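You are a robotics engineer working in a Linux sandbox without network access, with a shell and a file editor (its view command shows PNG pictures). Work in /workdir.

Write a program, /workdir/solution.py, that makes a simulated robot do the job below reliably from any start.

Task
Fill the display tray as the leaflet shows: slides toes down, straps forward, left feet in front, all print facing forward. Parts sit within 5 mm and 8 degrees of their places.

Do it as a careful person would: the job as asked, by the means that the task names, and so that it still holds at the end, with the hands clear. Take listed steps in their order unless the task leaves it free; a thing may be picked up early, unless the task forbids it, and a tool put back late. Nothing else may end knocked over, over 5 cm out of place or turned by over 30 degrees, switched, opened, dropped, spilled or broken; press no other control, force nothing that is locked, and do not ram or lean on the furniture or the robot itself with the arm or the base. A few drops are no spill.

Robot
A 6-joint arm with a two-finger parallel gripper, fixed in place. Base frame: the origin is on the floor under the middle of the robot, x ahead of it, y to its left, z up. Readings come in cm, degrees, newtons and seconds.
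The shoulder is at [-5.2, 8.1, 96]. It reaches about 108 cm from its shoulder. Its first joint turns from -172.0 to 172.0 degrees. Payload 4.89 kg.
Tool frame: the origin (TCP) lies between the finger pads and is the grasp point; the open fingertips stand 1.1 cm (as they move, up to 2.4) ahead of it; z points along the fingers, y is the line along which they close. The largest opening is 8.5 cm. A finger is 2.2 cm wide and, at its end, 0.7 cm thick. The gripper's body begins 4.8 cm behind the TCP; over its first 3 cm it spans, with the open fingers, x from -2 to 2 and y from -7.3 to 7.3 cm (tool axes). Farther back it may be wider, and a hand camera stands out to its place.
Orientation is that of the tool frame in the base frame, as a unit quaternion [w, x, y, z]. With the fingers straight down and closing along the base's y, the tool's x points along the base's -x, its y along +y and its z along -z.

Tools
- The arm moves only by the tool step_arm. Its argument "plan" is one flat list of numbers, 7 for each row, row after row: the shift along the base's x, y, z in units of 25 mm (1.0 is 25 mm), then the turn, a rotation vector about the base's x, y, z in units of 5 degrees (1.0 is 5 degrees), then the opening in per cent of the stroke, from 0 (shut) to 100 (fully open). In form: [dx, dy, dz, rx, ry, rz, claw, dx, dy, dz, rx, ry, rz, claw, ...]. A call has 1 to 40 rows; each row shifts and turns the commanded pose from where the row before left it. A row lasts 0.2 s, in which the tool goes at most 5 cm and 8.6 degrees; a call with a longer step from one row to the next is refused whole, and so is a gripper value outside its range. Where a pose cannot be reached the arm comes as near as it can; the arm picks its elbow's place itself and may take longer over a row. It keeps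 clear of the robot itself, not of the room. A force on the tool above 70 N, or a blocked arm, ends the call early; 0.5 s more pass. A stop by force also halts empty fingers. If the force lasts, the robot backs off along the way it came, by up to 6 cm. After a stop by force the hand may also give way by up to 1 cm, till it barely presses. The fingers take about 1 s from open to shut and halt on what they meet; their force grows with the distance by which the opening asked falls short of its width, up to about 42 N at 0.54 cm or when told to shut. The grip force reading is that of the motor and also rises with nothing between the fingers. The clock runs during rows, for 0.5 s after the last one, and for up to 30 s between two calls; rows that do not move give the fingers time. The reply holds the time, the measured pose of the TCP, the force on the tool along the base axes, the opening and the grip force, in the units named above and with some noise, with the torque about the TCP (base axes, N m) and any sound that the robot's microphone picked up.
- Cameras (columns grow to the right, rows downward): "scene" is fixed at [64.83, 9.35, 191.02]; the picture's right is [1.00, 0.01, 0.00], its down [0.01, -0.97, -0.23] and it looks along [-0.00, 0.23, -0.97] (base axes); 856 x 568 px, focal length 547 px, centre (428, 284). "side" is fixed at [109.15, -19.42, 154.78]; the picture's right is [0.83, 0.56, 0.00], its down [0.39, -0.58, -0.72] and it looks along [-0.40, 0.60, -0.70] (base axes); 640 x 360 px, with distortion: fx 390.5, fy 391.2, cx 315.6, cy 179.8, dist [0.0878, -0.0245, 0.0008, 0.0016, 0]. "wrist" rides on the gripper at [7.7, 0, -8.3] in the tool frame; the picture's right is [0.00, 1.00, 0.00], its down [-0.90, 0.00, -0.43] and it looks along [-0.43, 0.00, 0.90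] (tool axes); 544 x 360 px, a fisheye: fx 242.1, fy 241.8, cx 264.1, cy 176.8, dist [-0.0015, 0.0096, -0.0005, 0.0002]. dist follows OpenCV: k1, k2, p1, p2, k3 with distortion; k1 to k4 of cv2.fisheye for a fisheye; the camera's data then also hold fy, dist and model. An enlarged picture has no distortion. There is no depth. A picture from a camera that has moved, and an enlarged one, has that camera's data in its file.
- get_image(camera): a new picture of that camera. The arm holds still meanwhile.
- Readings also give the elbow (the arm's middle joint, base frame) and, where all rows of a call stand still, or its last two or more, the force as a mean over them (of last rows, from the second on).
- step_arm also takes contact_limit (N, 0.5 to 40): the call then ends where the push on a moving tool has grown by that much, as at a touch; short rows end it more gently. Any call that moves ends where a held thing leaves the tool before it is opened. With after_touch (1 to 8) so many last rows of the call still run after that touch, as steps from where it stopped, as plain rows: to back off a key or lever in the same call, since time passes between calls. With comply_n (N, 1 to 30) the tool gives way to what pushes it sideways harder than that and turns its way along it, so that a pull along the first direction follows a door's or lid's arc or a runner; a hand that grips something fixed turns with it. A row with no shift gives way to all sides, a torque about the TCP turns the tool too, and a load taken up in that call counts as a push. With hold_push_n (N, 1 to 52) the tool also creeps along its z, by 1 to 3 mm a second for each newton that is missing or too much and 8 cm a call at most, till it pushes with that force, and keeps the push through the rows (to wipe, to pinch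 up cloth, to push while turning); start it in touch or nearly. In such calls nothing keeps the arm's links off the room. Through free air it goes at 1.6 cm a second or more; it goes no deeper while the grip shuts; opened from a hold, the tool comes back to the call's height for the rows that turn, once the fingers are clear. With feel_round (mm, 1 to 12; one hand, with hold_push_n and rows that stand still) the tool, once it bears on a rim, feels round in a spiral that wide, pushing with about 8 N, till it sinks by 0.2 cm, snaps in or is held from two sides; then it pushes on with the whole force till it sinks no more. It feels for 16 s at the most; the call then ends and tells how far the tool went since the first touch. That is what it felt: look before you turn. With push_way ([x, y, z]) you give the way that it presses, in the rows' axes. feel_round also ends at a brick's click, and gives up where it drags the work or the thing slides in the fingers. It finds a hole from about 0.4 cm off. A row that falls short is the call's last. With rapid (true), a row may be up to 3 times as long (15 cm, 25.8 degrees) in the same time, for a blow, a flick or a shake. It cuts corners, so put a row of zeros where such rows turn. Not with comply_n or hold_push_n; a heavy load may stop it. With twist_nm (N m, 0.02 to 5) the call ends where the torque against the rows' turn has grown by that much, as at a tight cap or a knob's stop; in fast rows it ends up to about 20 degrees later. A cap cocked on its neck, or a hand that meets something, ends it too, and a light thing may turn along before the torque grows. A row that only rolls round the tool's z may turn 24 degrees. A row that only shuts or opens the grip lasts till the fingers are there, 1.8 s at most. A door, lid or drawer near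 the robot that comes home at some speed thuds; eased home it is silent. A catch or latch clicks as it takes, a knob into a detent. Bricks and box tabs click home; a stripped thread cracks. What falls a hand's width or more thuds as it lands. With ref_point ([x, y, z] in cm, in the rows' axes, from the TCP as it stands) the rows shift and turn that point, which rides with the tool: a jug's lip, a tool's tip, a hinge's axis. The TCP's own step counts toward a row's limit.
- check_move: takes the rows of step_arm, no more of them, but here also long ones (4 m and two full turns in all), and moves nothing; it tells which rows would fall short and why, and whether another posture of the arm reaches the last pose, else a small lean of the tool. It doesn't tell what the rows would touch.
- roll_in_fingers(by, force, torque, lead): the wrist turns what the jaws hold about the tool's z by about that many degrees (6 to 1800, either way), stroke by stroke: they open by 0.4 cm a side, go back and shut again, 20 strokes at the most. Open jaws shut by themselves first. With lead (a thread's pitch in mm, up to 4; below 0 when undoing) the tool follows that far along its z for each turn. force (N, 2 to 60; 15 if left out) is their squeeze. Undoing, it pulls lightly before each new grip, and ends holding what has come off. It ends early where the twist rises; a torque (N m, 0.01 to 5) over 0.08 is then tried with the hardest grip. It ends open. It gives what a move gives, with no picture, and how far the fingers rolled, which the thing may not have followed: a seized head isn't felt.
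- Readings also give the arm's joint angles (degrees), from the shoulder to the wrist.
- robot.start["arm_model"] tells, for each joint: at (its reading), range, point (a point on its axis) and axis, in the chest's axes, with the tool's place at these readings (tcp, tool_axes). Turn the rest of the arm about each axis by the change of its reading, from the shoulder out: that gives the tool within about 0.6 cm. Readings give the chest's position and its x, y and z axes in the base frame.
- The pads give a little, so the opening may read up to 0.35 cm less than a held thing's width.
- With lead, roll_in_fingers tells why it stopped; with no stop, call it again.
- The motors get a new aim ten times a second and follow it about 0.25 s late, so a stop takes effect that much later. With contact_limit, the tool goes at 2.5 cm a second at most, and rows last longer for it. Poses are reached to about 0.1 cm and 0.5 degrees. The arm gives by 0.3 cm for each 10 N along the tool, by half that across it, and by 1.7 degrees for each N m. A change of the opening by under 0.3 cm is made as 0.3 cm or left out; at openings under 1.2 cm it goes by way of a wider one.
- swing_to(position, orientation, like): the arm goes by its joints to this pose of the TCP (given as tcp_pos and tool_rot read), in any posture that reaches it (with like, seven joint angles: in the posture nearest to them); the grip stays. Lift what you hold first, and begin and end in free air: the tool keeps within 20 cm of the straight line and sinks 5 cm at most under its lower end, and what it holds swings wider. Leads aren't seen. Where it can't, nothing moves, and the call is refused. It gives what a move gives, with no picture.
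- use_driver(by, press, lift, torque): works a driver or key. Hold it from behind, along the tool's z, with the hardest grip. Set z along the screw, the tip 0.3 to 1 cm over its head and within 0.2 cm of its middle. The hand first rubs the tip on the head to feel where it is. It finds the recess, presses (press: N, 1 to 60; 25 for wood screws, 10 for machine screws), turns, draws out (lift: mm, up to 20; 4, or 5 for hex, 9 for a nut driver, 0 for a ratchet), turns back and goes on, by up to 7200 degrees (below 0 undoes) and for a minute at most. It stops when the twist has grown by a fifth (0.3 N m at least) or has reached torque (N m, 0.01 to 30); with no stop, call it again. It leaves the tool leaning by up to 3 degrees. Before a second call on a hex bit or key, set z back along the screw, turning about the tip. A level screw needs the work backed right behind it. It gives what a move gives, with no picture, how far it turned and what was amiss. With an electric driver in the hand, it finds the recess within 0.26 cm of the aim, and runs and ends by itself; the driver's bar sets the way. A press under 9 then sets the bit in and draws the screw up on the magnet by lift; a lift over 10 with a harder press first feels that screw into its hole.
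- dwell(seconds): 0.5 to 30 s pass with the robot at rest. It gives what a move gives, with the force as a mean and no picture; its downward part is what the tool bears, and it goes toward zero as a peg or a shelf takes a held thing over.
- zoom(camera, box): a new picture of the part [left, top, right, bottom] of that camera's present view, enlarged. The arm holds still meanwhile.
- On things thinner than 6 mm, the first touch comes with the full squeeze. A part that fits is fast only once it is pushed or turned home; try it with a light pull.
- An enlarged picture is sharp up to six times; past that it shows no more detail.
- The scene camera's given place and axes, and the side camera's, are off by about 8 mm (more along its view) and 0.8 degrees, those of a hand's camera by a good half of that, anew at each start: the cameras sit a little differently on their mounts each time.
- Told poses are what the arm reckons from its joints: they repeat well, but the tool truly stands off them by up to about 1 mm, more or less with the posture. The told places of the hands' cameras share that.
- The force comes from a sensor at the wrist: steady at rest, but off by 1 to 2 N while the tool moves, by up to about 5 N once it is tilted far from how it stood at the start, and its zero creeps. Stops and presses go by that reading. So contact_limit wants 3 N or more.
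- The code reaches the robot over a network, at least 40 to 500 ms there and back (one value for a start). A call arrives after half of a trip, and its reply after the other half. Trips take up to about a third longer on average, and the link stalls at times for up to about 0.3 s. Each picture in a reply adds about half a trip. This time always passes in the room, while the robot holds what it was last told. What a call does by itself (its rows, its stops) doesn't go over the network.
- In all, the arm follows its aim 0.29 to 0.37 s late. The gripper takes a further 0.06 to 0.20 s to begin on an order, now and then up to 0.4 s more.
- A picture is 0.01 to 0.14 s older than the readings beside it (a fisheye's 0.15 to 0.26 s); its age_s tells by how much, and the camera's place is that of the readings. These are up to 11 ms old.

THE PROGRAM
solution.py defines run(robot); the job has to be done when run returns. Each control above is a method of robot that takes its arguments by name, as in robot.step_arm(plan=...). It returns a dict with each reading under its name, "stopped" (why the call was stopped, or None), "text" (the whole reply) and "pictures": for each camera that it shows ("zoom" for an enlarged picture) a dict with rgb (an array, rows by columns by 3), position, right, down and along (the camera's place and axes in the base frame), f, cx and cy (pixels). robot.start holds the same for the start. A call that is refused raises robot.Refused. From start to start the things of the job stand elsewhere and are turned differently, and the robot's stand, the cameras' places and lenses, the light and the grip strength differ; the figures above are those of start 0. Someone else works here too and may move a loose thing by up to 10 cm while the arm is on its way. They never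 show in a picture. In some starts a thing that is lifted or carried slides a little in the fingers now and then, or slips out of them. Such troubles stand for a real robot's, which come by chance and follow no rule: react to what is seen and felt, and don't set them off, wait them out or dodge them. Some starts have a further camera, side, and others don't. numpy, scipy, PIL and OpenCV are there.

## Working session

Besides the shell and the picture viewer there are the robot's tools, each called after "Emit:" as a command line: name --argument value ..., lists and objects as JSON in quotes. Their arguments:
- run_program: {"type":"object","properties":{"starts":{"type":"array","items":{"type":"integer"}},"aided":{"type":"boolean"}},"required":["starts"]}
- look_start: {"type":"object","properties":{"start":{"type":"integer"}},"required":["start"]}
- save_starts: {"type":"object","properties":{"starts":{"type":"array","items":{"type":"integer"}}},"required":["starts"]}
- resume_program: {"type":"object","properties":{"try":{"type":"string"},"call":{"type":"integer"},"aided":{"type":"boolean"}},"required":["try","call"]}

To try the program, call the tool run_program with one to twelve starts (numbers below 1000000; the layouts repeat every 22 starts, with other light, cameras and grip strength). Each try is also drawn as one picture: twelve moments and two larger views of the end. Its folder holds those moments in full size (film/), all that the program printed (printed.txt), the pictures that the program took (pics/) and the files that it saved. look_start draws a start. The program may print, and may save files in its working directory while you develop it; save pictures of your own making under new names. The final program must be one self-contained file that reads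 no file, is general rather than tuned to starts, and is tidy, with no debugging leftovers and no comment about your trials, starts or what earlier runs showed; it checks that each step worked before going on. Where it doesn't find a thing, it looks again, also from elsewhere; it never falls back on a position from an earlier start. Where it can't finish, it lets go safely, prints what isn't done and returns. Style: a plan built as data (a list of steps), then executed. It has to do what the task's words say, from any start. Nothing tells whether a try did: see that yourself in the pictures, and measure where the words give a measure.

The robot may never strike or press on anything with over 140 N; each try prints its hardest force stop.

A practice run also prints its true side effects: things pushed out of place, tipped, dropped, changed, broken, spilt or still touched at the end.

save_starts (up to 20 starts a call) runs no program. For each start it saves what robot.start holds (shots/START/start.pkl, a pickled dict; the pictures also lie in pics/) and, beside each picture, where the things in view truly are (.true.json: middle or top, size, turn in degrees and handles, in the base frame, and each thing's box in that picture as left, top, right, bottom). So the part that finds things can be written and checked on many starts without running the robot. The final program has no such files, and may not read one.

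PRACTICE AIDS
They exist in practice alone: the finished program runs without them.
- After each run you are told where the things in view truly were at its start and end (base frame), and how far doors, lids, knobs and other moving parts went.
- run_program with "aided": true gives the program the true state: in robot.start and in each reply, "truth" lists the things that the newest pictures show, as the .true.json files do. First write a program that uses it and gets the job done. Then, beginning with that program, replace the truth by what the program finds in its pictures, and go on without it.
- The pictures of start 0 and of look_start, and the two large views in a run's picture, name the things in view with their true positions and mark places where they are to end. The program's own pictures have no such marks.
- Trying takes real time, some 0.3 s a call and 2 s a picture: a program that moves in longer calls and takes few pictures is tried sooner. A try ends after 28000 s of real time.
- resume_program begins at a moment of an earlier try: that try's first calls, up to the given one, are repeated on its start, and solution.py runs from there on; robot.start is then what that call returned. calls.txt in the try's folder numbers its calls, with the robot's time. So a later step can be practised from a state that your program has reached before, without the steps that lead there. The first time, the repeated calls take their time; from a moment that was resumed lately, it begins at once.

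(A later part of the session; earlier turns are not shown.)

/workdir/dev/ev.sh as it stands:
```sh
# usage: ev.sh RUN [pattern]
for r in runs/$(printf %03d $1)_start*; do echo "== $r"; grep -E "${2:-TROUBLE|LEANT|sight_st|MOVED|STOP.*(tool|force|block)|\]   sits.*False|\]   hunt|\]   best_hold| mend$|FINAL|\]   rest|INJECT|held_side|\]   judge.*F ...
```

Emit:
run_program --starts '[123,124,125,126,127,128,129,132,133,134,135,136]' --aided true

```text
start 123: the program ran to its end; ended at 545 s after 282 calls; force stops 0; side effects: none; picture: runs/033_start123/film.png
truly, at the start (base frame, cm): display tray middle [56.4, 57.2, 79.6], turned -48.0 degrees; long divider middle [47.3, 48.5, 79.2], turned -32.0 degrees; short divider middle [74.7, 21.8, 79.2], turned 40.0 degrees; short divider middle [77.0, 19.2, 79.2], turned 40.0 degrees; short divider middle [79.2, 16.5, 79.2], turned 40.0 degrees; pink left-foot toddler slide middle [32.5, 60.5, 76.4], turned -49.0 degrees; pink right-foot toddler slide middle [85.6, 38.8, 76.4], turned 124.0 degrees; pink size clip middle [41.4, 41.8, 77.1], turned -50.0 degrees; green left-foot toddler slide middle [61.6, 33.2, 76.4], turned -56.0 degrees; green right-foot toddler slide middle [40.1, 77.0, 76.4], turned -45.0 degrees; green size clip middle [34.4, 50.3, 77.1], turned -50.0 degrees; orange left-foot toddler slide middle [33.7, 85.8, 76.4], turned 144.0 degrees; orange right-foot toddler slide middle [73.3, 46.2, 76.4], turned -41.0 degrees; orange size clip middle [44.9, 37.6, 77.1], turned -50.0 degrees; purple left-foot toddler slide middle [66.5, 24.9, 76.4], turned 137.0 degrees; purple right-foot toddler slide middle [26.7, 66.5, 76.4], turned -47.0 degrees
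truly, at the end (base frame, cm): display tray middle [48.1, 51.1, 82.1], turned 159.0 degrees; long divider middle [59.9, 57.5, 82.7], turned -94.0 degrees; short divider middle [74.7, 21.8, 79.2], turned 40.0 degrees; short divider middle [77.0, 19.2, 79.2], turned 40.0 degrees; short divider middle [79.2, 16.5, 79.2], turned 40.0 degrees; pink left-foot toddler slide middle [32.5, 60.5, 76.4], turned -49.0 degrees; pink right-foot toddler slide middle [85.6, 38.8, 76.4], turned 124.0 degrees; pink size clip middle [43.0, 40.0, 77.1], turned -50.0 degrees; green left-foot toddler slide middle [61.6, 33.2, 76.4], turned -56.0 degrees; green right-foot toddler slide middle [40.1, 77.0, 76.4], turned -45.0 degrees; green size clip middle [34.3, 50.4, 77.1], turned -50.0 degrees; orange left-foot toddler slide middle [33.7, 85.8, 76.4], turned 144.0 degrees; orange right-foot toddler slide middle [73.3, 46.2, 76.4], turned -41.0 degrees; orange size clip middle [45.3, 37.1, 77.1], turned -50.0 degrees; purple left-foot toddler slide middle [66.5, 24.9, 76.4], turned 137.0 degrees; purple right-foot toddler slide middle [26.7, 66.5, 76.4], turned -47.0 degrees
Stopped (long divider: the tray is not to be found). Not done: long divider, tray within reach, short dividers.

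start 124: the program ran to its end; ended at 1079 s after 440 calls; force stops 0; side effects: none; picture: runs/033_start124/film.png
truly, at the start (base frame, cm): display tray middle [58.2, 64.6, 79.6], turned -45.0 degrees; long divider middle [49.6, 55.3, 79.2], turned -36.0 degrees; short divider middle [85.2, 34.4, 79.2], turned 18.0 degrees; short divider middle [86.3, 31.1, 79.2], turned 18.0 degrees; short divider middle [87.4, 27.8, 79.2], turned 18.0 degrees; pink left-foot toddler slide middle [33.0, 69.3, 76.4], turned -43.0 degrees; pink right-foot toddler slide middle [81.3, 47.2, 76.4], turned 135.0 degrees; pink size clip middle [42.0, 49.7, 77.1], turned -46.0 degrees; green left-foot toddler slide middle [60.9, 38.5, 76.4], turned -54.0 degrees; green right-foot toddler slide middle [44.5, 91.7, 76.4], turned -55.0 degrees; green size clip middle [34.5, 57.7, 77.1], turned -46.0 degrees; orange left-foot toddler slide middle [31.2, 93.1, 76.4], turned 143.0 degrees; orange right-foot toddler slide middle [75.9, 52.6, 76.4], turned -44.0 degrees; orange size clip middle [45.8, 45.7, 77.1], turned -46.0 degrees; purple left-foot toddler slide middle [66.8, 31.4, 76.4], turned 139.0 degrees; purple right-foot toddler slide middle [25.3, 73.6, 76.4], turned -49.0 degrees
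truly, at the end (base frame, cm): display tray middle [56.3, 62.5, 79.6], turned -43.0 degrees; long divider middle [56.1, 62.2, 79.1], turned -43.0 degrees; short divider middle [51.1, 66.9, 79.1], turned 47.0 degrees; short divider middle [56.0, 62.2, 79.1], turned -134.0 degrees; short divider middle [61.0, 57.6, 79.1], turned 47.0 degrees; pink left-foot toddler slide middle [33.0, 69.3, 76.4], turned -43.0 degrees; pink right-foot toddler slide middle [81.3, 47.2, 76.4], turned 135.0 degrees; pink size clip middle [42.0, 49.7, 77.1], turned -46.0 degrees; green left-foot toddler slide middle [60.9, 38.5, 76.4], turned -54.0 degrees; green right-foot toddler slide middle [44.5, 91.7, 76.4], turned -55.0 degrees; green size clip middle [34.5, 57.7, 77.1], turned -46.0 degrees; orange left-foot toddler slide middle [31.2, 93.1, 76.4], turned 143.0 degrees; orange right-foot toddler slide middle [75.9, 52.6, 76.4], turned -44.0 degrees; orange size clip middle [45.8, 45.7, 77.1], turned -46.0 degrees; purple left-foot toddler slide middle [66.8, 31.4, 76.4], turned 139.0 degrees; purple right-foot toddler slide middle [25.3, 73.6, 76.4], turned -49.0 degrees
The tray is filled.

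start 125: the program ran to its end; ended at 479 s after 196 calls; force stops 0; side effects: none; picture: runs/033_start125/film.png
truly, at the start (base frame, cm): display tray middle [65.1, 62.0, 79.6], turned -44.0 degrees; long divider middle [55.0, 56.2, 79.2], turned -39.0 degrees; short divider middle [84.1, 30.5, 79.2], turned 33.0 degrees; short divider middle [86.0, 27.6, 79.2], turned 33.0 degrees; short divider middle [87.9, 24.7, 79.2], turned 33.0 degrees; pink left-foot toddler slide middle [40.0, 67.5, 76.4], turned -42.0 degrees; pink right-foot toddler slide middle [89.9, 47.6, 76.4], turned 125.0 degrees; pink size clip middle [48.3, 47.9, 77.1], turned -45.0 degrees; green left-foot toddler slide middle [69.2, 39.8, 76.4], turned -48.0 degrees; green right-foot toddler slide middle [45.7, 85.9, 76.4], turned -36.0 degrees; green size clip middle [40.5, 55.6, 77.1], turned -45.0 degrees; orange left-foot toddler slide middle [28.5, 83.4, 76.4], turned 149.0 degrees; orange right-foot toddler slide middle [81.3, 51.6, 76.4], turned -43.0 degrees; orange size clip middle [52.3, 44.1, 77.1], turned -45.0 degrees; purple left-foot toddler slide middle [73.4, 31.9, 76.4], turned 134.0 degrees; purple right-foot toddler slide middle [33.0, 71.9, 76.4], turned -45.0 degrees
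truly, at the end (base frame, cm): display tray middle [59.8, 58.4, 79.6], turned -43.0 degrees; long divider middle [59.6, 58.1, 79.1], turned -43.0 degrees; short divider middle [54.7, 62.8, 79.1], turned 46.0 degrees; short divider middle [59.6, 58.1, 79.2], turned 47.0 degrees; short divider middle [64.5, 53.4, 79.1], turned 47.0 degrees; pink left-foot toddler slide middle [40.0, 67.5, 76.4], turned -42.0 degrees; pink right-foot toddler slide middle [89.9, 47.6, 76.4], turned 125.0 degrees; pink size clip middle [48.3, 47.9, 77.1], turned -45.0 degrees; green left-foot toddler slide middle [69.2, 39.8, 76.4], turned -48.0 degrees; green right-foot toddler slide middle [45.7, 85.9, 76.4], turned -36.0 degrees; green size clip middle [40.5, 55.6, 77.1], turned -45.0 degrees; orange left-foot toddler slide middle [28.5, 83.4, 76.4], turned 149.0 degrees; orange right-foot toddler slide middle [81.3, 51.6, 76.4], turned -43.0 degrees; orange size clip middle [52.3, 44.1, 77.1], turned -45.0 degrees; purple left-foot toddler slide middle [73.4, 31.9, 76.4], turned 134.0 degrees; purple right-foot toddler slide middle [33.0, 71.9, 76.4], turned -45.0 degrees
The tray is filled.

start 126: the program ran to its end; ended at 541 s after 289 calls; force stops 0; side effects: none; picture: runs/033_start126/film.png
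truly, at the start (base frame, cm): display tray middle [54.8, 52.9, 79.6], turned -48.0 degrees; long divider middle [43.5, 44.4, 79.2], turned -49.0 degrees; short divider middle [72.1, 16.4, 79.2], turned 45.0 degrees; short divider middle [74.5, 13.9, 79.2], turned 45.0 degrees; short divider middle [77.0, 11.5, 79.2], turned 45.0 degrees; pink left-foot toddler slide middle [28.1, 55.9, 76.4], turned -44.0 degrees; pink right-foot toddler slide middle [80.1, 32.2, 76.4], turned 117.0 degrees; pink size clip middle [38.6, 38.5, 77.1], turned -46.0 degrees; green left-foot toddler slide middle [56.8, 26.2, 76.4], turned -45.0 degrees; green right-foot toddler slide middle [47.0, 84.2, 76.4], turned -14.0 degrees; green size clip middle [31.0, 46.5, 77.1], turned -46.0 degrees; orange left-foot toddler slide middle [16.2, 74.3, 76.4], turned 132.0 degrees; orange right-foot toddler slide middle [73.4, 43.4, 76.4], turned -39.0 degrees; orange size clip middle [42.4, 34.6, 77.1], turned -46.0 degrees; purple left-foot toddler slide middle [65.1, 19.6, 76.4], turned 135.0 degrees; purple right-foot toddler slide middle [23.8, 64.0, 76.4], turned -37.0 degrees
truly, at the end (base frame, cm): display tray middle [43.3, 44.3, 82.6], turned -39.0 degrees; long divider middle [32.7, 76.8, 80.6], turned 52.0 degrees; short divider middle [72.1, 16.4, 79.2], turned 45.0 degrees; short divider middle [74.5, 13.9, 79.2], turned 45.0 degrees; short divider middle [77.0, 11.5, 79.2], turned 45.0 degrees; pink left-foot toddler slide middle [28.1, 55.9, 76.4], turned -44.0 degrees; pink right-foot toddler slide middle [80.1, 32.2, 76.4], turned 117.0 degrees; pink size clip middle [38.5, 38.5, 77.1], turned -46.0 degrees; green left-foot toddler slide middle [56.8, 26.2, 76.4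], turned -45.0 degrees; green right-foot toddler slide middle [47.0, 84.2, 76.4], turned -14.0 degrees; green size clip middle [31.0, 46.5, 77.1], turned -46.0 degrees; orange left-foot toddler slide middle [16.2, 74.3, 76.4], turned 132.0 degrees; orange right-foot toddler slide middle [73.4, 43.4, 76.4], turned -39.0 degrees; orange size clip middle [42.4, 34.6, 77.1], turned -46.0 degrees; purple left-foot toddler slide middle [65.1, 19.6, 76.4], turned 135.0 degrees; purple right-foot toddler slide middle [23.8, 64.0, 76.4], turned -37.0 degrees
Stopped (long divider: the tray is not to be found). Not done: long divider, tray within reach, short dividers.

start 127: the program ran to its end; ended at 528 s after 271 calls; force stops 0; side effects: none; picture: runs/033_start127/film.png
truly, at the start (base frame, cm): display tray middle [41.9, 63.8, 79.6], turned -41.0 degrees; long divider middle [32.9, 52.5, 79.2], turned -42.0 degrees; short divider middle [68.1, 29.5, 79.2], turned 37.0 degrees; short divider middle [70.2, 26.8, 79.2], turned 37.0 degrees; short divider middle [72.3, 24.0, 79.2], turned 37.0 degrees; pink left-foot toddler slide middle [17.4, 65.9, 76.4], turned -45.0 degrees; pink right-foot toddler slide middle [71.7, 47.1, 76.4], turned 134.0 degrees; pink size clip middle [28.4, 46.5, 77.1], turned -43.0 degrees; green left-foot toddler slide middle [48.3, 39.0, 76.4], turned -45.0 degrees; green right-foot toddler slide middle [29.5, 93.4, 76.4], turned -52.0 degrees; green size clip middle [20.4, 54.1, 77.1], turned -43.0 degrees; orange left-foot toddler slide middle [11.9, 90.1, 76.4], turned 149.0 degrees; orange right-foot toddler slide middle [62.0, 53.3, 76.4], turned -59.0 degrees; orange size clip middle [32.5, 42.8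, 77.1], turned -43.0 degrees; purple left-foot toddler slide middle [59.3, 34.9, 76.4], turned 126.0 degrees; purple right-foot toddler slide middle [11.6, 73.0, 76.4], turned -50.0 degrees
truly, at the end (base frame, cm): display tray middle [35.3, 50.4, 82.6], turned -26.0 degrees; long divider middle [40.3, 62.5, 82.5], turned 74.0 degrees; short divider middle [68.1, 29.5, 79.2], turned 37.0 degrees; short divider middle [70.2, 26.8, 79.2], turned 37.0 degrees; short divider middle [72.3, 24.0, 79.2], turned 37.0 degrees; pink left-foot toddler slide middle [17.4, 65.9, 76.4], turned -45.0 degrees; pink right-foot toddler slide middle [71.7, 47.1, 76.4], turned 134.0 degrees; pink size clip middle [28.5, 46.5, 77.1], turned -43.0 degrees; green left-foot toddler slide middle [48.3, 39.0, 76.4], turned -45.0 degrees; green right-foot toddler slide middle [29.5, 93.4, 76.4], turned -52.0 degrees; green size clip middle [20.4, 54.0, 77.1], turned -43.0 degrees; orange left-foot toddler slide middle [11.9, 90.1, 76.4], turned 149.0 degrees; orange right-foot toddler slide middle [62.0, 53.3, 76.4], turned -59.0 degrees; orange size clip middle [32.5, 42.7, 77.1], turned -43.0 degrees; purple left-foot toddler slide middle [59.3, 34.9, 76.4], turned 126.0 degrees; purple right-foot toddler slide middle [11.6, 73.0, 76.4], turned -50.0 degrees
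Stopped (long divider: the tray is not to be found). Not done: long divider, tray within reach, short dividers.

start 128: the program ran to its end; ended at 320 s after 168 calls; force stops 0; side effects: none; picture: runs/033_start128/film.png
truly, at the start (base frame, cm): display tray middle [50.8, 57.2, 79.6], turned -44.0 degrees; long divider middle [39.5, 46.7, 79.2], turned -51.0 degrees; short divider middle [71.1, 22.1, 79.2], turned 69.0 degrees; short divider middle [74.4, 20.8, 79.2], turned 69.0 degrees; short divider middle [77.7, 19.6, 79.2], turned 69.0 degrees; pink left-foot toddler slide middle [27.2, 62.4, 76.4], turned -43.0 degrees; pink right-foot toddler slide middle [75.8, 41.6, 76.4], turned 136.0 degrees; pink size clip middle [34.0, 41.8, 77.1], turned -48.0 degrees; green left-foot toddler slide middle [54.3, 32.7, 76.4], turned -35.0 degrees; green right-foot toddler slide middle [37.3, 81.2, 76.4], turned -49.0 degrees; green size clip middle [26.6, 50.0, 77.1], turned -48.0 degrees; orange left-foot toddler slide middle [24.9, 88.0, 76.4], turned 133.0 degrees; orange right-foot toddler slide middle [69.4, 48.1, 76.4], turned -44.0 degrees; orange size clip middle [37.7, 37.7, 77.1], turned -48.0 degrees; purple left-foot toddler slide middle [62.6, 27.9, 76.4], turned 137.0 degrees; purple right-foot toddler slide middle [21.1, 68.6, 76.4], turned -47.0 degrees
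truly, at the end (base frame, cm): display tray middle [50.9, 57.2, 79.6], turned -44.0 degrees; long divider middle [50.8, 56.9, 79.1], turned -44.0 degrees; short divider middle [45.8, 61.6, 79.2], turned 46.0 degrees; short divider middle [50.8, 56.9, 79.1], turned 46.0 degrees; short divider middle [55.7, 52.1, 79.2], turned 46.0 degrees; pink left-foot toddler slide middle [27.2, 62.4, 76.4], turned -43.0 degrees; pink right-foot toddler slide middle [75.8, 41.6, 76.4], turned 136.0 degrees; pink size clip middle [34.0, 41.8, 77.1], turned -48.0 degrees; green left-foot toddler slide middle [54.3, 32.7, 76.4], turned -35.0 degrees; green right-foot toddler slide middle [37.3, 81.2, 76.4], turned -49.0 degrees; green size clip middle [26.6, 50.0, 77.1], turned -48.0 degrees; orange left-foot toddler slide middle [24.9, 88.0, 76.4], turned 133.0 degrees; orange right-foot toddler slide middle [69.4, 48.1, 76.4], turned -44.0 degrees; orange size clip middle [37.7, 37.7, 77.1], turned -48.0 degrees; purple left-foot toddler slide middle [62.6, 27.9, 76.4], turned 137.0 degrees; purple right-foot toddler slide middle [21.1, 68.6, 76.4], turned -47.0 degrees
The tray is filled.

start 129: the program ran to its end; ended at 1154 s after 372 calls; force stops 0; side effects: none; picture: runs/033_start129/film.png
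truly, at the start (base frame, cm): display tray middle [52.0, 60.1, 79.6], turned -46.0 degrees; long divider middle [45.0, 49.6, 79.2], turned -35.0 degrees; short divider middle [75.0, 26.4, 79.2], turned 36.0 degrees; short divider middle [77.1, 23.5, 79.2], turned 36.0 degrees; short divider middle [79.1, 20.7, 79.2], turned 36.0 degrees; pink left-foot toddler slide middle [31.3, 68.1, 76.4], turned -43.0 degrees; pink right-foot toddler slide middle [77.1, 41.7, 76.4], turned 131.0 degrees; pink size clip middle [37.8, 44.3, 77.1], turned -42.0 degrees; green left-foot toddler slide middle [58.0, 35.3, 76.4], turned -49.0 degrees; green right-foot toddler slide middle [44.9, 86.3, 76.4], turned -54.0 degrees; green size clip middle [29.6, 51.6, 77.1], turned -42.0 degrees; orange left-foot toddler slide middle [16.3, 80.0, 76.4], turned 119.0 degrees; orange right-foot toddler slide middle [69.6, 48.0, 76.4], turned -56.0 degrees; orange size clip middle [41.9, 40.6, 77.1], turned -42.0 degrees; purple left-foot toddler slide middle [64.3, 29.0, 76.4], turned 139.0 degrees; purple right-foot toddler slide middle [22.0, 70.5, 76.4], turned -47.0 degrees
truly, at the end (base frame, cm): display tray middle [51.4, 59.5, 79.6], turned -46.0 degrees; long divider middle [51.1, 59.3, 79.1], turned 134.0 degrees; short divider middle [76.5, 23.4, 77.2], turned 31.0 degrees; short divider middle [77.5, 23.0, 76.9], turned 31.0 degrees; short divider middle [77.8, 16.3, 75.3], turned 37.0 degrees; pink left-foot toddler slide middle [31.3, 68.1, 76.4], turned -43.0 degrees; pink right-foot toddler slide middle [77.1, 41.7, 76.4], turned 131.0 degrees; pink size clip middle [37.8, 44.3, 77.1], turned -42.0 degrees; green left-foot toddler slide middle [58.0, 35.3, 76.4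], turned -49.0 degrees; green right-foot toddler slide middle [44.9, 86.3, 76.4], turned -54.0 degrees; green size clip middle [29.6, 51.6, 77.1], turned -42.0 degrees; orange left-foot toddler slide middle [16.3, 80.0, 76.4], turned 119.0 degrees; orange right-foot toddler slide middle [69.6, 48.0, 76.4], turned -56.0 degrees; orange size clip middle [41.9, 40.6, 77.1], turned -42.0 degrees; purple left-foot toddler slide middle [64.3, 29.1, 76.4], turned 139.0 degrees; purple right-foot toddler slide middle [22.0, 70.5, 76.4], turned -47.0 degrees
Stopped (left short divider: the fingers caught something else with it). Not done: short dividers.

start 132: the program ran to its end; ended at 557 s after 292 calls; force stops 0; side effects: none; picture: runs/033_start132/film.png
truly, at the start (base frame, cm): display tray middle [60.0, 50.8, 79.6], turned -43.0 degrees; long divider middle [50.3, 44.6, 79.2], turned -38.0 degrees; short divider middle [83.5, 18.4, 79.2], turned 31.0 degrees; short divider middle [85.3, 15.4, 79.2], turned 31.0 degrees; short divider middle [87.1, 12.4, 79.2], turned 31.0 degrees; pink left-foot toddler slide middle [36.2, 56.3, 76.4], turned -45.0 degrees; pink right-foot toddler slide middle [91.7, 37.1, 76.4], turned 102.0 degrees; pink size clip middle [45.1, 38.8, 77.1], turned -45.0 degrees; green left-foot toddler slide middle [65.6, 27.8, 76.4], turned -46.0 degrees; green right-foot toddler slide middle [47.6, 83.7, 76.4], turned -33.0 degrees; green size clip middle [37.3, 46.7, 77.1], turned -45.0 degrees; orange left-foot toddler slide middle [32.3, 85.0, 76.4], turned 142.0 degrees; orange right-foot toddler slide middle [77.4, 40.0, 76.4], turned -50.0 degrees; orange size clip middle [48.9, 34.9, 77.1], turned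 -45.0 degrees; purple left-foot toddler slide middle [76.1, 25.1, 76.4], turned 134.0 degrees; purple right-foot toddler slide middle [30.3, 63.4, 76.4], turned -50.0 degrees
truly, at the end (base frame, cm): display tray middle [51.8, 48.2, 81.7], turned -39.0 degrees; long divider middle [57.8, 69.8, 74.1], turned 109.0 degrees; short divider middle [83.5, 18.4, 79.2], turned 31.0 degrees; short divider middle [85.3, 15.4, 79.2], turned 31.0 degrees; short divider middle [87.1, 12.4, 79.2], turned 31.0 degrees; pink left-foot toddler slide middle [36.2, 56.3, 76.4], turned -45.0 degrees; pink right-foot toddler slide middle [91.7, 37.1, 76.4], turned 102.0 degrees; pink size clip middle [45.1, 38.7, 77.1], turned -46.0 degrees; green left-foot toddler slide middle [65.6, 27.8, 76.4], turned -46.0 degrees; green right-foot toddler slide middle [47.6, 83.8, 76.4], turned -34.0 degrees; green size clip middle [37.3, 46.6, 77.1], turned -46.0 degrees; orange left-foot toddler slide middle [32.3, 85.0, 76.4], turned 142.0 degrees; orange right-foot toddler slide middle [77.4, 40.0, 76.4], turned -50.0 degrees; orange size clip middle [48.9, 34.9, 77.1], turned -46.0 degrees; purple left-foot toddler slide middle [76.1, 25.1, 76.4], turned 134.0 degrees; purple right-foot toddler slide middle [30.3, 63.4, 76.4], turned -50.0 degrees
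Stopped (long divider: the tray is not to be found). Not done: long divider, tray within reach, short dividers.

start 133: the program ran to its end; ended at 1033 s after 486 calls; force stops 0; side effects: none; picture: runs/033_start133/film.png
truly, at the start (base frame, cm): display tray middle [55.4, 55.3, 79.6], turned -40.0 degrees; long divider middle [47.4, 47.1, 79.2], turned -42.0 degrees; short divider middle [80.2, 26.6, 79.2], turned 35.0 degrees; short divider middle [82.3, 23.7, 79.2], turned 35.0 degrees; short divider middle [84.3, 20.9, 79.2], turned 35.0 degrees; pink left-foot toddler slide middle [31.4, 58.6, 76.4], turned -42.0 degrees; pink right-foot toddler slide middle [80.7, 39.1, 76.4], turned 141.0 degrees; pink size clip middle [42.2, 41.7, 77.1], turned -49.0 degrees; green left-foot toddler slide middle [61.4, 31.1, 76.4], turned -44.0 degrees; green right-foot toddler slide middle [52.2, 84.3, 76.4], turned -37.0 degrees; green size clip middle [34.9, 49.9, 77.1], turned -49.0 degrees; orange left-foot toddler slide middle [32.6, 84.6, 76.4], turned 123.0 degrees; orange right-foot toddler slide middle [74.2, 44.6, 76.4], turned -43.0 degrees; orange size clip middle [45.8, 37.5, 77.1], turned -49.0 degrees; purple left-foot toddler slide middle [68.6, 26.3, 76.4], turned 136.0 degrees; purple right-foot toddler slide middle [24.9, 66.2, 76.4], turned -47.0 degrees
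truly, at the end (base frame, cm): display tray middle [53.3, 54.6, 79.6], turned -35.0 degrees; long divider middle [51.7, 52.5, 78.2], turned -35.0 degrees; short divider middle [35.1, 72.7, 78.7], turned 55.0 degrees; short divider middle [82.3, 23.7, 79.2], turned 36.0 degrees; short divider middle [84.3, 20.8, 79.2], turned 36.0 degrees; pink left-foot toddler slide middle [31.4, 58.6, 76.4], turned -42.0 degrees; pink right-foot toddler slide middle [80.7, 39.1, 76.4], turned 141.0 degrees; pink size clip middle [42.2, 41.7, 77.1], turned -49.0 degrees; green left-foot toddler slide middle [61.4, 31.1, 76.4], turned -44.0 degrees; green right-foot toddler slide middle [52.2, 84.3, 76.4], turned -37.0 degrees; green size clip middle [34.9, 49.9, 77.1], turned -49.0 degrees; orange left-foot toddler slide middle [32.6, 84.6, 76.4], turned 123.0 degrees; orange right-foot toddler slide middle [74.2, 44.6, 76.4], turned -43.0 degrees; orange size clip middle [45.8, 37.5, 77.1], turned -49.0 degrees; purple left-foot toddler slide middle [68.6, 26.3, 76.4], turned 136.0 degrees; purple right-foot toddler slide middle [24.9, 66.2, 76.4], turned -47.0 degrees
Stopped (left short divider: it catches on its way in). Not done: short dividers.

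start 134: the program ran to its end; ended at 592 s after 292 calls; force stops 0; side effects: none; picture: runs/033_start134/film.png
truly, at the start (base frame, cm): display tray middle [46.4, 65.9, 79.6], turned -41.0 degrees; long divider middle [37.2, 57.6, 79.2], turned -46.0 degrees; short divider middle [76.1, 38.2, 79.2], turned 52.0 degrees; short divider middle [78.9, 36.0, 79.2], turned 52.0 degrees; short divider middle [81.7, 33.9, 79.2], turned 52.0 degrees; pink left-foot toddler slide middle [22.2, 71.9, 76.4], turned -50.0 degrees; pink right-foot toddler slide middle [74.3, 49.3, 76.4], turned 127.0 degrees; pink size clip middle [31.6, 53.2, 77.1], turned -50.0 degrees; green left-foot toddler slide middle [51.4, 44.0, 76.4], turned -45.0 degrees; green right-foot toddler slide middle [32.2, 88.7, 76.4], turned -68.0 degrees; green size clip middle [24.6, 61.6, 77.1], turned -50.0 degrees; orange left-foot toddler slide middle [19.0, 96.3, 76.4], turned 113.0 degrees; orange right-foot toddler slide middle [64.5, 56.7, 76.4], turned -42.0 degrees; orange size clip middle [35.2, 49.0, 77.1], turned -50.0 degrees; purple left-foot toddler slide middle [60.9, 36.8, 76.4], turned 128.0 degrees; purple right-foot toddler slide middle [16.3, 78.3, 76.4], turned -45.0 degrees
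truly, at the end (base frame, cm): display tray middle [41.0, 63.4, 80.1], turned -50.0 degrees; long divider middle [45.5, 74.2, 76.7], turned 54.0 degrees; short divider middle [76.1, 38.2, 79.2], turned 52.0 degrees; short divider middle [78.9, 36.0, 79.2], turned 52.0 degrees; short divider middle [81.7, 33.9, 79.2], turned 52.0 degrees; pink left-foot toddler slide middle [22.2, 71.9, 76.4], turned -50.0 degrees; pink right-foot toddler slide middle [74.3, 49.3, 76.4], turned 127.0 degrees; pink size clip middle [31.6, 53.1, 77.1], turned -50.0 degrees; green left-foot toddler slide middle [51.4, 44.0, 76.4], turned -45.0 degrees; green right-foot toddler slide middle [32.2, 88.7, 76.4], turned -68.0 degrees; green size clip middle [24.3, 61.8, 77.1], turned -50.0 degrees; orange left-foot toddler slide middle [19.0, 96.3, 76.4], turned 113.0 degrees; orange right-foot toddler slide middle [64.5, 56.7, 76.4], turned -42.0 degrees; orange size clip middle [35.2, 48.8, 77.1], turned -50.0 degrees; purple left-foot toddler slide middle [60.9, 36.8, 76.4], turned 128.0 degrees; purple right-foot toddler slide middle [16.3, 78.3, 76.4], turned -45.0 degrees
Stopped (long divider: the tray is not to be found). Not done: long divider, tray within reach, short dividers.

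start 135: the program ran to its end; ended at 799 s after 302 calls; force stops 0; side effects: none; picture: runs/033_start135/film.png
truly, at the start (base frame, cm): display tray middle [54.1, 61.0, 79.6], turned -47.0 degrees; long divider middle [45.0, 48.5, 79.2], turned -49.0 degrees; short divider middle [74.8, 23.1, 79.2], turned 26.0 degrees; short divider middle [76.4, 19.9, 79.2], turned 26.0 degrees; short divider middle [77.9, 16.8, 79.2], turned 26.0 degrees; pink left-foot toddler slide middle [30.9, 66.0, 76.4], turned -46.0 degrees; pink right-foot toddler slide middle [81.0, 38.6, 76.4], turned 127.0 degrees; pink size clip middle [38.4, 45.3, 77.1], turned -48.0 degrees; green left-foot toddler slide middle [59.3, 36.4, 76.4], turned -49.0 degrees; green right-foot toddler slide middle [44.1, 89.2, 76.4], turned -42.0 degrees; green size clip middle [31.1, 53.5, 77.1], turned -48.0 degrees; orange left-foot toddler slide middle [23.6, 86.8, 76.4], turned 160.0 degrees; orange right-foot toddler slide middle [72.6, 48.6, 76.4], turned -54.0 degrees; orange size clip middle [42.1, 41.1, 77.1], turned -48.0 degrees; purple left-foot toddler slide middle [65.1, 26.7, 76.4], turned 124.0 degrees; purple right-foot toddler slide middle [27.8, 75.3, 76.4], turned -39.0 degrees
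truly, at the end (base frame, cm): display tray middle [54.1, 61.0, 79.6], turned -47.0 degrees; long divider middle [53.8, 60.8, 79.1], turned -46.0 degrees; short divider middle [86.5, 26.1, 74.8], turned 16.0 degrees; short divider middle [76.4, 19.9, 79.2], turned 26.0 degrees; short divider middle [77.9, 16.8, 79.2], turned 26.0 degrees; pink left-foot toddler slide middle [30.9, 66.0, 76.4], turned -46.0 degrees; pink right-foot toddler slide middle [81.0, 38.6, 76.4], turned 127.0 degrees; pink size clip middle [38.4, 45.3, 77.1], turned -48.0 degrees; green left-foot toddler slide middle [59.3, 36.6, 76.4], turned -45.0 degrees; green right-foot toddler slide middle [44.1, 89.2, 76.4], turned -42.0 degrees; green size clip middle [31.1, 53.5, 77.1], turned -48.0 degrees; orange left-foot toddler slide middle [23.6, 86.8, 76.4], turned 160.0 degrees; orange right-foot toddler slide middle [71.1, 47.4, 76.4], turned -53.0 degrees; orange size clip middle [42.1, 41.1, 77.1], turned -48.0 degrees; purple left-foot toddler slide middle [65.1, 26.7, 76.4], turned 124.0 degrees; purple right-foot toddler slide middle [27.8, 75.3, 76.4], turned -39.0 degrees
Stopped (left short divider: the hand has no room to take it). Not done: short dividers.

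start 136: the program ran to its end; ended at 566 s after 235 calls; force stops 0; side effects: none; picture: runs/033_start136/film.png
truly, at the start (base frame, cm): display tray middle [46.2, 66.6, 79.6], turned -45.0 degrees; long divider middle [40.5, 58.8, 79.2], turned -45.0 degrees; short divider middle [73.5, 39.1, 79.2], turned 25.0 degrees; short divider middle [75.0, 35.9, 79.2], turned 25.0 degrees; short divider middle [76.4, 32.7, 79.2], turned 25.0 degrees; pink left-foot toddler slide middle [25.2, 72.9, 76.4], turned -39.0 degrees; pink right-foot toddler slide middle [69.6, 48.4, 76.4], turned 126.0 degrees; pink size clip middle [34.6, 54.2, 77.1], turned -43.0 degrees; green left-foot toddler slide middle [49.6, 41.3, 76.4], turned -46.0 degrees; green right-foot toddler slide middle [33.1, 93.3, 76.4], turned -49.0 degrees; green size clip middle [26.5, 61.7, 77.1], turned -43.0 degrees; orange left-foot toddler slide middle [17.4, 95.4, 76.4], turned 131.0 degrees; orange right-foot toddler slide middle [63.1, 55.9, 76.4], turned -48.0 degrees; orange size clip middle [38.6, 50.5, 77.1], turned -43.0 degrees; purple left-foot toddler slide middle [56.2, 35.7, 76.4], turned 142.0 degrees; purple right-foot toddler slide middle [18.1, 79.3, 76.4], turned -53.0 degrees
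truly, at the end (base frame, cm): display tray middle [46.1, 66.5, 79.6], turned -45.0 degrees; long divider middle [45.8, 66.2, 79.1], turned -45.0 degrees; short divider middle [41.0, 71.1, 79.1], turned 45.0 degrees; short divider middle [45.8, 66.2, 79.1], turned 45.0 degrees; short divider middle [50.6, 61.5, 79.1], turned 45.0 degrees; pink left-foot toddler slide middle [25.2, 72.9, 76.4], turned -39.0 degrees; pink right-foot toddler slide middle [69.6, 48.4, 76.4], turned 126.0 degrees; pink size clip middle [34.6, 54.2, 77.1], turned -43.0 degrees; green left-foot toddler slide middle [49.6, 41.3, 76.4], turned -46.0 degrees; green right-foot toddler slide middle [33.1, 93.3, 76.4], turned -49.0 degrees; green size clip middle [26.5, 61.7, 77.1], turned -43.0 degrees; orange left-foot toddler slide middle [17.4, 95.4, 76.4], turned 131.0 degrees; orange right-foot toddler slide middle [63.1, 55.9, 76.4], turned -48.0 degrees; orange size clip middle [38.6, 50.5, 77.1], turned -43.0 degrees; purple left-foot toddler slide middle [56.2, 35.7, 76.4], turned 142.0 degrees; purple right-foot toddler slide middle [18.1, 79.3, 76.4], turned -53.0 degrees
The tray is filled.
```

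```bash
cd /workdir; for s in 123 126 127 132 134; do echo "== $s"; grep -E "INJECT|TROUBLE|\]   hunt|\]   best_hold|held_side|grip seize|MOVED disp|sits .*False|lower (stand|feed)|sight_st" runs/033_start$s/log.txt | sed 's/advance<_ipart//; s/take<advance//; s/rescue<advance//' | grep -v "not in the fingers" | head -14 | cut -c1-150; done
```

```text
== 123
[46 104s]   grip seize<seize 0.0 -> 0.3
[52 114s] INJECT long divider at [ 0.02 -0.37 21.31]
[52 114s]   lower feed<put left 2.83 off [-0.05  0.02 -2.83 -0.05  0.04 -0.21] F [-0.2 -0.3  0.9] w 1.89
[62 132s]   sits  long divider False err [ 0.02 -0.09 11.45 -0.42 -0.04  0.27] true None []
[80 188s]   hunt  at [-0.3 -0.3 12.1] tilt 5 true 5 err [ 0.02  0.01 -0.04]
[80 188s]   best_hold  cost 0.03 gap 1.7 tip [-1.6  0.  -1.9] way [ 0.  0. -1.] world [ 0.05 -0.06 -1.  ] room 6.1
[83 214s]   grip seize<seize 0.0 -> 0.3
[84 218s]   held_side set_down<advance 0
[86 226s]   lower stand_down<set_down left 7.26 off [-0.03 -0.03 -7.26  0.09 -0.92 -0.45] F [-0.1  0.7  2.5] w 0.3
[86 226s] TROUBLE ('it met something over the table',) stand_down<set_down
[90 234s]    MOVED display tray [ 48.1  51.1  82.1 159.   16. ] from [ 56.4  57.2  79.6 -48.    0. ]
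[114 272s] TROUBLE ('the tray is not to be found',) find<recover
[142 318s] TROUBLE ('the tray is not to be found',) find<recover
[170 363s] TROUBLE ('the tray is not to be found',) find<recover
== 126
[46 100s]   grip seize<seize 0.0 -> 0.26
[54 113s] INJECT long divider at [ 0.03 -0.38 21.32]
[54 113s]   lower feed<put left 2.92 off [-0.05  0.01 -2.92  0.02 -0.31  0.32] F [-0.1 -0.5  0.6] w 1.88
[64 131s]   sits  long divider False err [ 0.06  0.05 11.38 -0.02 -0.31  0.16] true None []
[82 187s]   hunt  at [-0.2 -0.3 12.2] tilt 5 true 5 err [-0.01  0.05 -0.04]
[82 187s]   best_hold  cost 0.03 gap 1.7 tip [-1.6  0.  -1.9] way [ 0.  0. -1.] world [ 0.06 -0.06 -1.  ] room 5.9
[85 208s]   grip seize<seize 0.0 -> 0.26
[86 211s]   held_side set_down<advance 0
[88 216s]   lower stand_down<set_down left 7.19 off [ 0.01  0.07 -7.19  0.04  0.33  0.21] F [0.1 0.3 0.3] w 0.26
[88 216s] TROUBLE ('it met something over the table',) stand_down<set_down
[92 225s]    MOVED display tray [ 43.3  44.3  82.6 -39.   14. ] from [ 54.8  52.9  79.6 -48.    0. ]
[116 262s] TROUBLE ('the tray is not to be found',) find<recover
[144 307s] TROUBLE ('the tray is not to be found',) find<recover
[172 351s] TROUBLE ('the tray is not to be found',) find<recover
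== 127
[46 104s]   grip seize<seize 0.0 -> 0.29
[51 113s] INJECT long divider at [ 0.05 -0.4  21.26]
[61 131s]   sits  long divider False err [-0.06 -0.01 11.34 -0.04 -0.06 -0.26] true None []
[79 188s]   hunt  at [-0.3 -0.3 12.1] tilt 4 true 5 err [-0.07 -0.09 -0.05]
[79 188s]   best_hold  cost 0.03 gap 1.7 tip [-1.6  0.  -1.9] way [ 0.  0. -1.] world [ 0.06 -0.05 -1.  ] room 5.8
[82 208s]   grip seize<seize 0.0 -> 0.29
[83 211s]   held_side set_down<advance 0
[85 217s]   lower stand_down<set_down left 6.98 off [-0.05  0.07 -6.98  0.19 -0.18 -0.04] F [ 0.   0.1 -2. ] w 0.29
[85 217s] TROUBLE ('it met something over the table',) stand_down<set_down
[89 226s]    MOVED display tray [ 35.3  50.4  82.6 -26.   15. ] from [ 41.9  63.8  79.6 -41.    0. ]
[113 266s] TROUBLE ('the tray is not to be found',) find<recover
[141 312s] TROUBLE ('the tray is not to be found',) find<recover
[169 358s] TROUBLE ('the tray is not to be found',) find<recover
[197 405s] TROUBLE ('the tray is not to be found',) find<recover
== 132
[46 96s]   grip seize<seize 0.0 -> 0.3
[48 101s] INJECT long divider at [ -2.91 -11.23  13.01]
[48 101s] TROUBLE ('the arm did not get through (stopped in row: the held thing left the tool)',) go<travel
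[57 117s]   sits  long divider False err [-0.   -0.04 11.37  0.15  0.05 -0.04] true None []
[75 172s]   hunt  at [-0.3 -0.2 12.2] tilt 5 true 5 err [-0.01 -0.02 -0.03]
[75 172s]   best_hold  cost 0.03 gap 1.7 tip [-1.6  0.  -1.9] way [ 0.  0. -1.] world [ 0.06 -0.06 -1.  ] room 5.8
[78 194s]   grip seize<seize 0.0 -> 0.3
[79 197s]   held_side set_down<advance 0
[81 202s]   lower stand_down<set_down left 6.43 off [-0.08 -0.05 -6.43  0.05  0.13 -0.35] F [ 0.4 -0.2  0.4] w 0.3
[81 202s] TROUBLE ('it met something over the table',) stand_down<set_down
[85 211s]    MOVED display tray [ 49.9  44.   81.9 -49.    0. ] from [ 60.   50.8  79.6 -43.    0. ]
[99 232s]   held_side set_down<advance 0
[101 245s]   lower stand_down<set_down left 0.53 off [ 0.09  0.03 -0.53  0.08  0.79  0.03] F [-1.73 -1.13  7.81] w 0.3
[106 253s]   sight_standing set_down<advance 0.26 true [array([-0.11, -0.43])]
== 134
[46 104s]   grip seize<seize 0.0 -> 0.32
[48 109s] INJECT long divider at [ -1.7  -12.49  12.93]
[48 109s] TROUBLE ('the arm did not get through (stopped in row: the held thing left the tool)',) go<travel
[57 127s]   sits  long divider False err [-0.01  0.06 11.46 -0.29 -0.04 -0.17] true None []
[75 186s]   hunt  at [-0.3  0.6 12.3] tilt 6 true 5 err [ 0.08  0.   -0.06]
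[75 186s]   best_hold  cost 0.03 gap 1.7 tip [-1.6  0.  -1.9] way [ 0.  0. -1.] world [ 0.06 -0.08 -1.  ] room 5.1
[78 209s]   grip seize<seize 0.0 -> 0.32
[79 212s]   held_side set_down<advance 0
[81 220s]   lower stand_down<set_down left 1.49 off [ 0.06 -0.03 -1.49  0.43  0.12  0.09] F [0.8 0.7 1. ] w 0.28
[86 229s]    MOVED display tray [ 35.2  55.3  84.8 -35.    7. ] from [ 46.4  65.9  79.6 -41.    0. ]
[86 229s]   sight_standing set_down<advance 0.00 true [array([-0.28, -0.79])]
[88 234s]   grip seize<seize 0.0 -> 0.28
[91 239s]    MOVED display tray [ 36.4  57.2  83.  -36.   17. ] from [ 35.2  55.3  84.8 -35.    7. ]
[91 239s] TROUBLE ('the tray has moved',) align<feed
```

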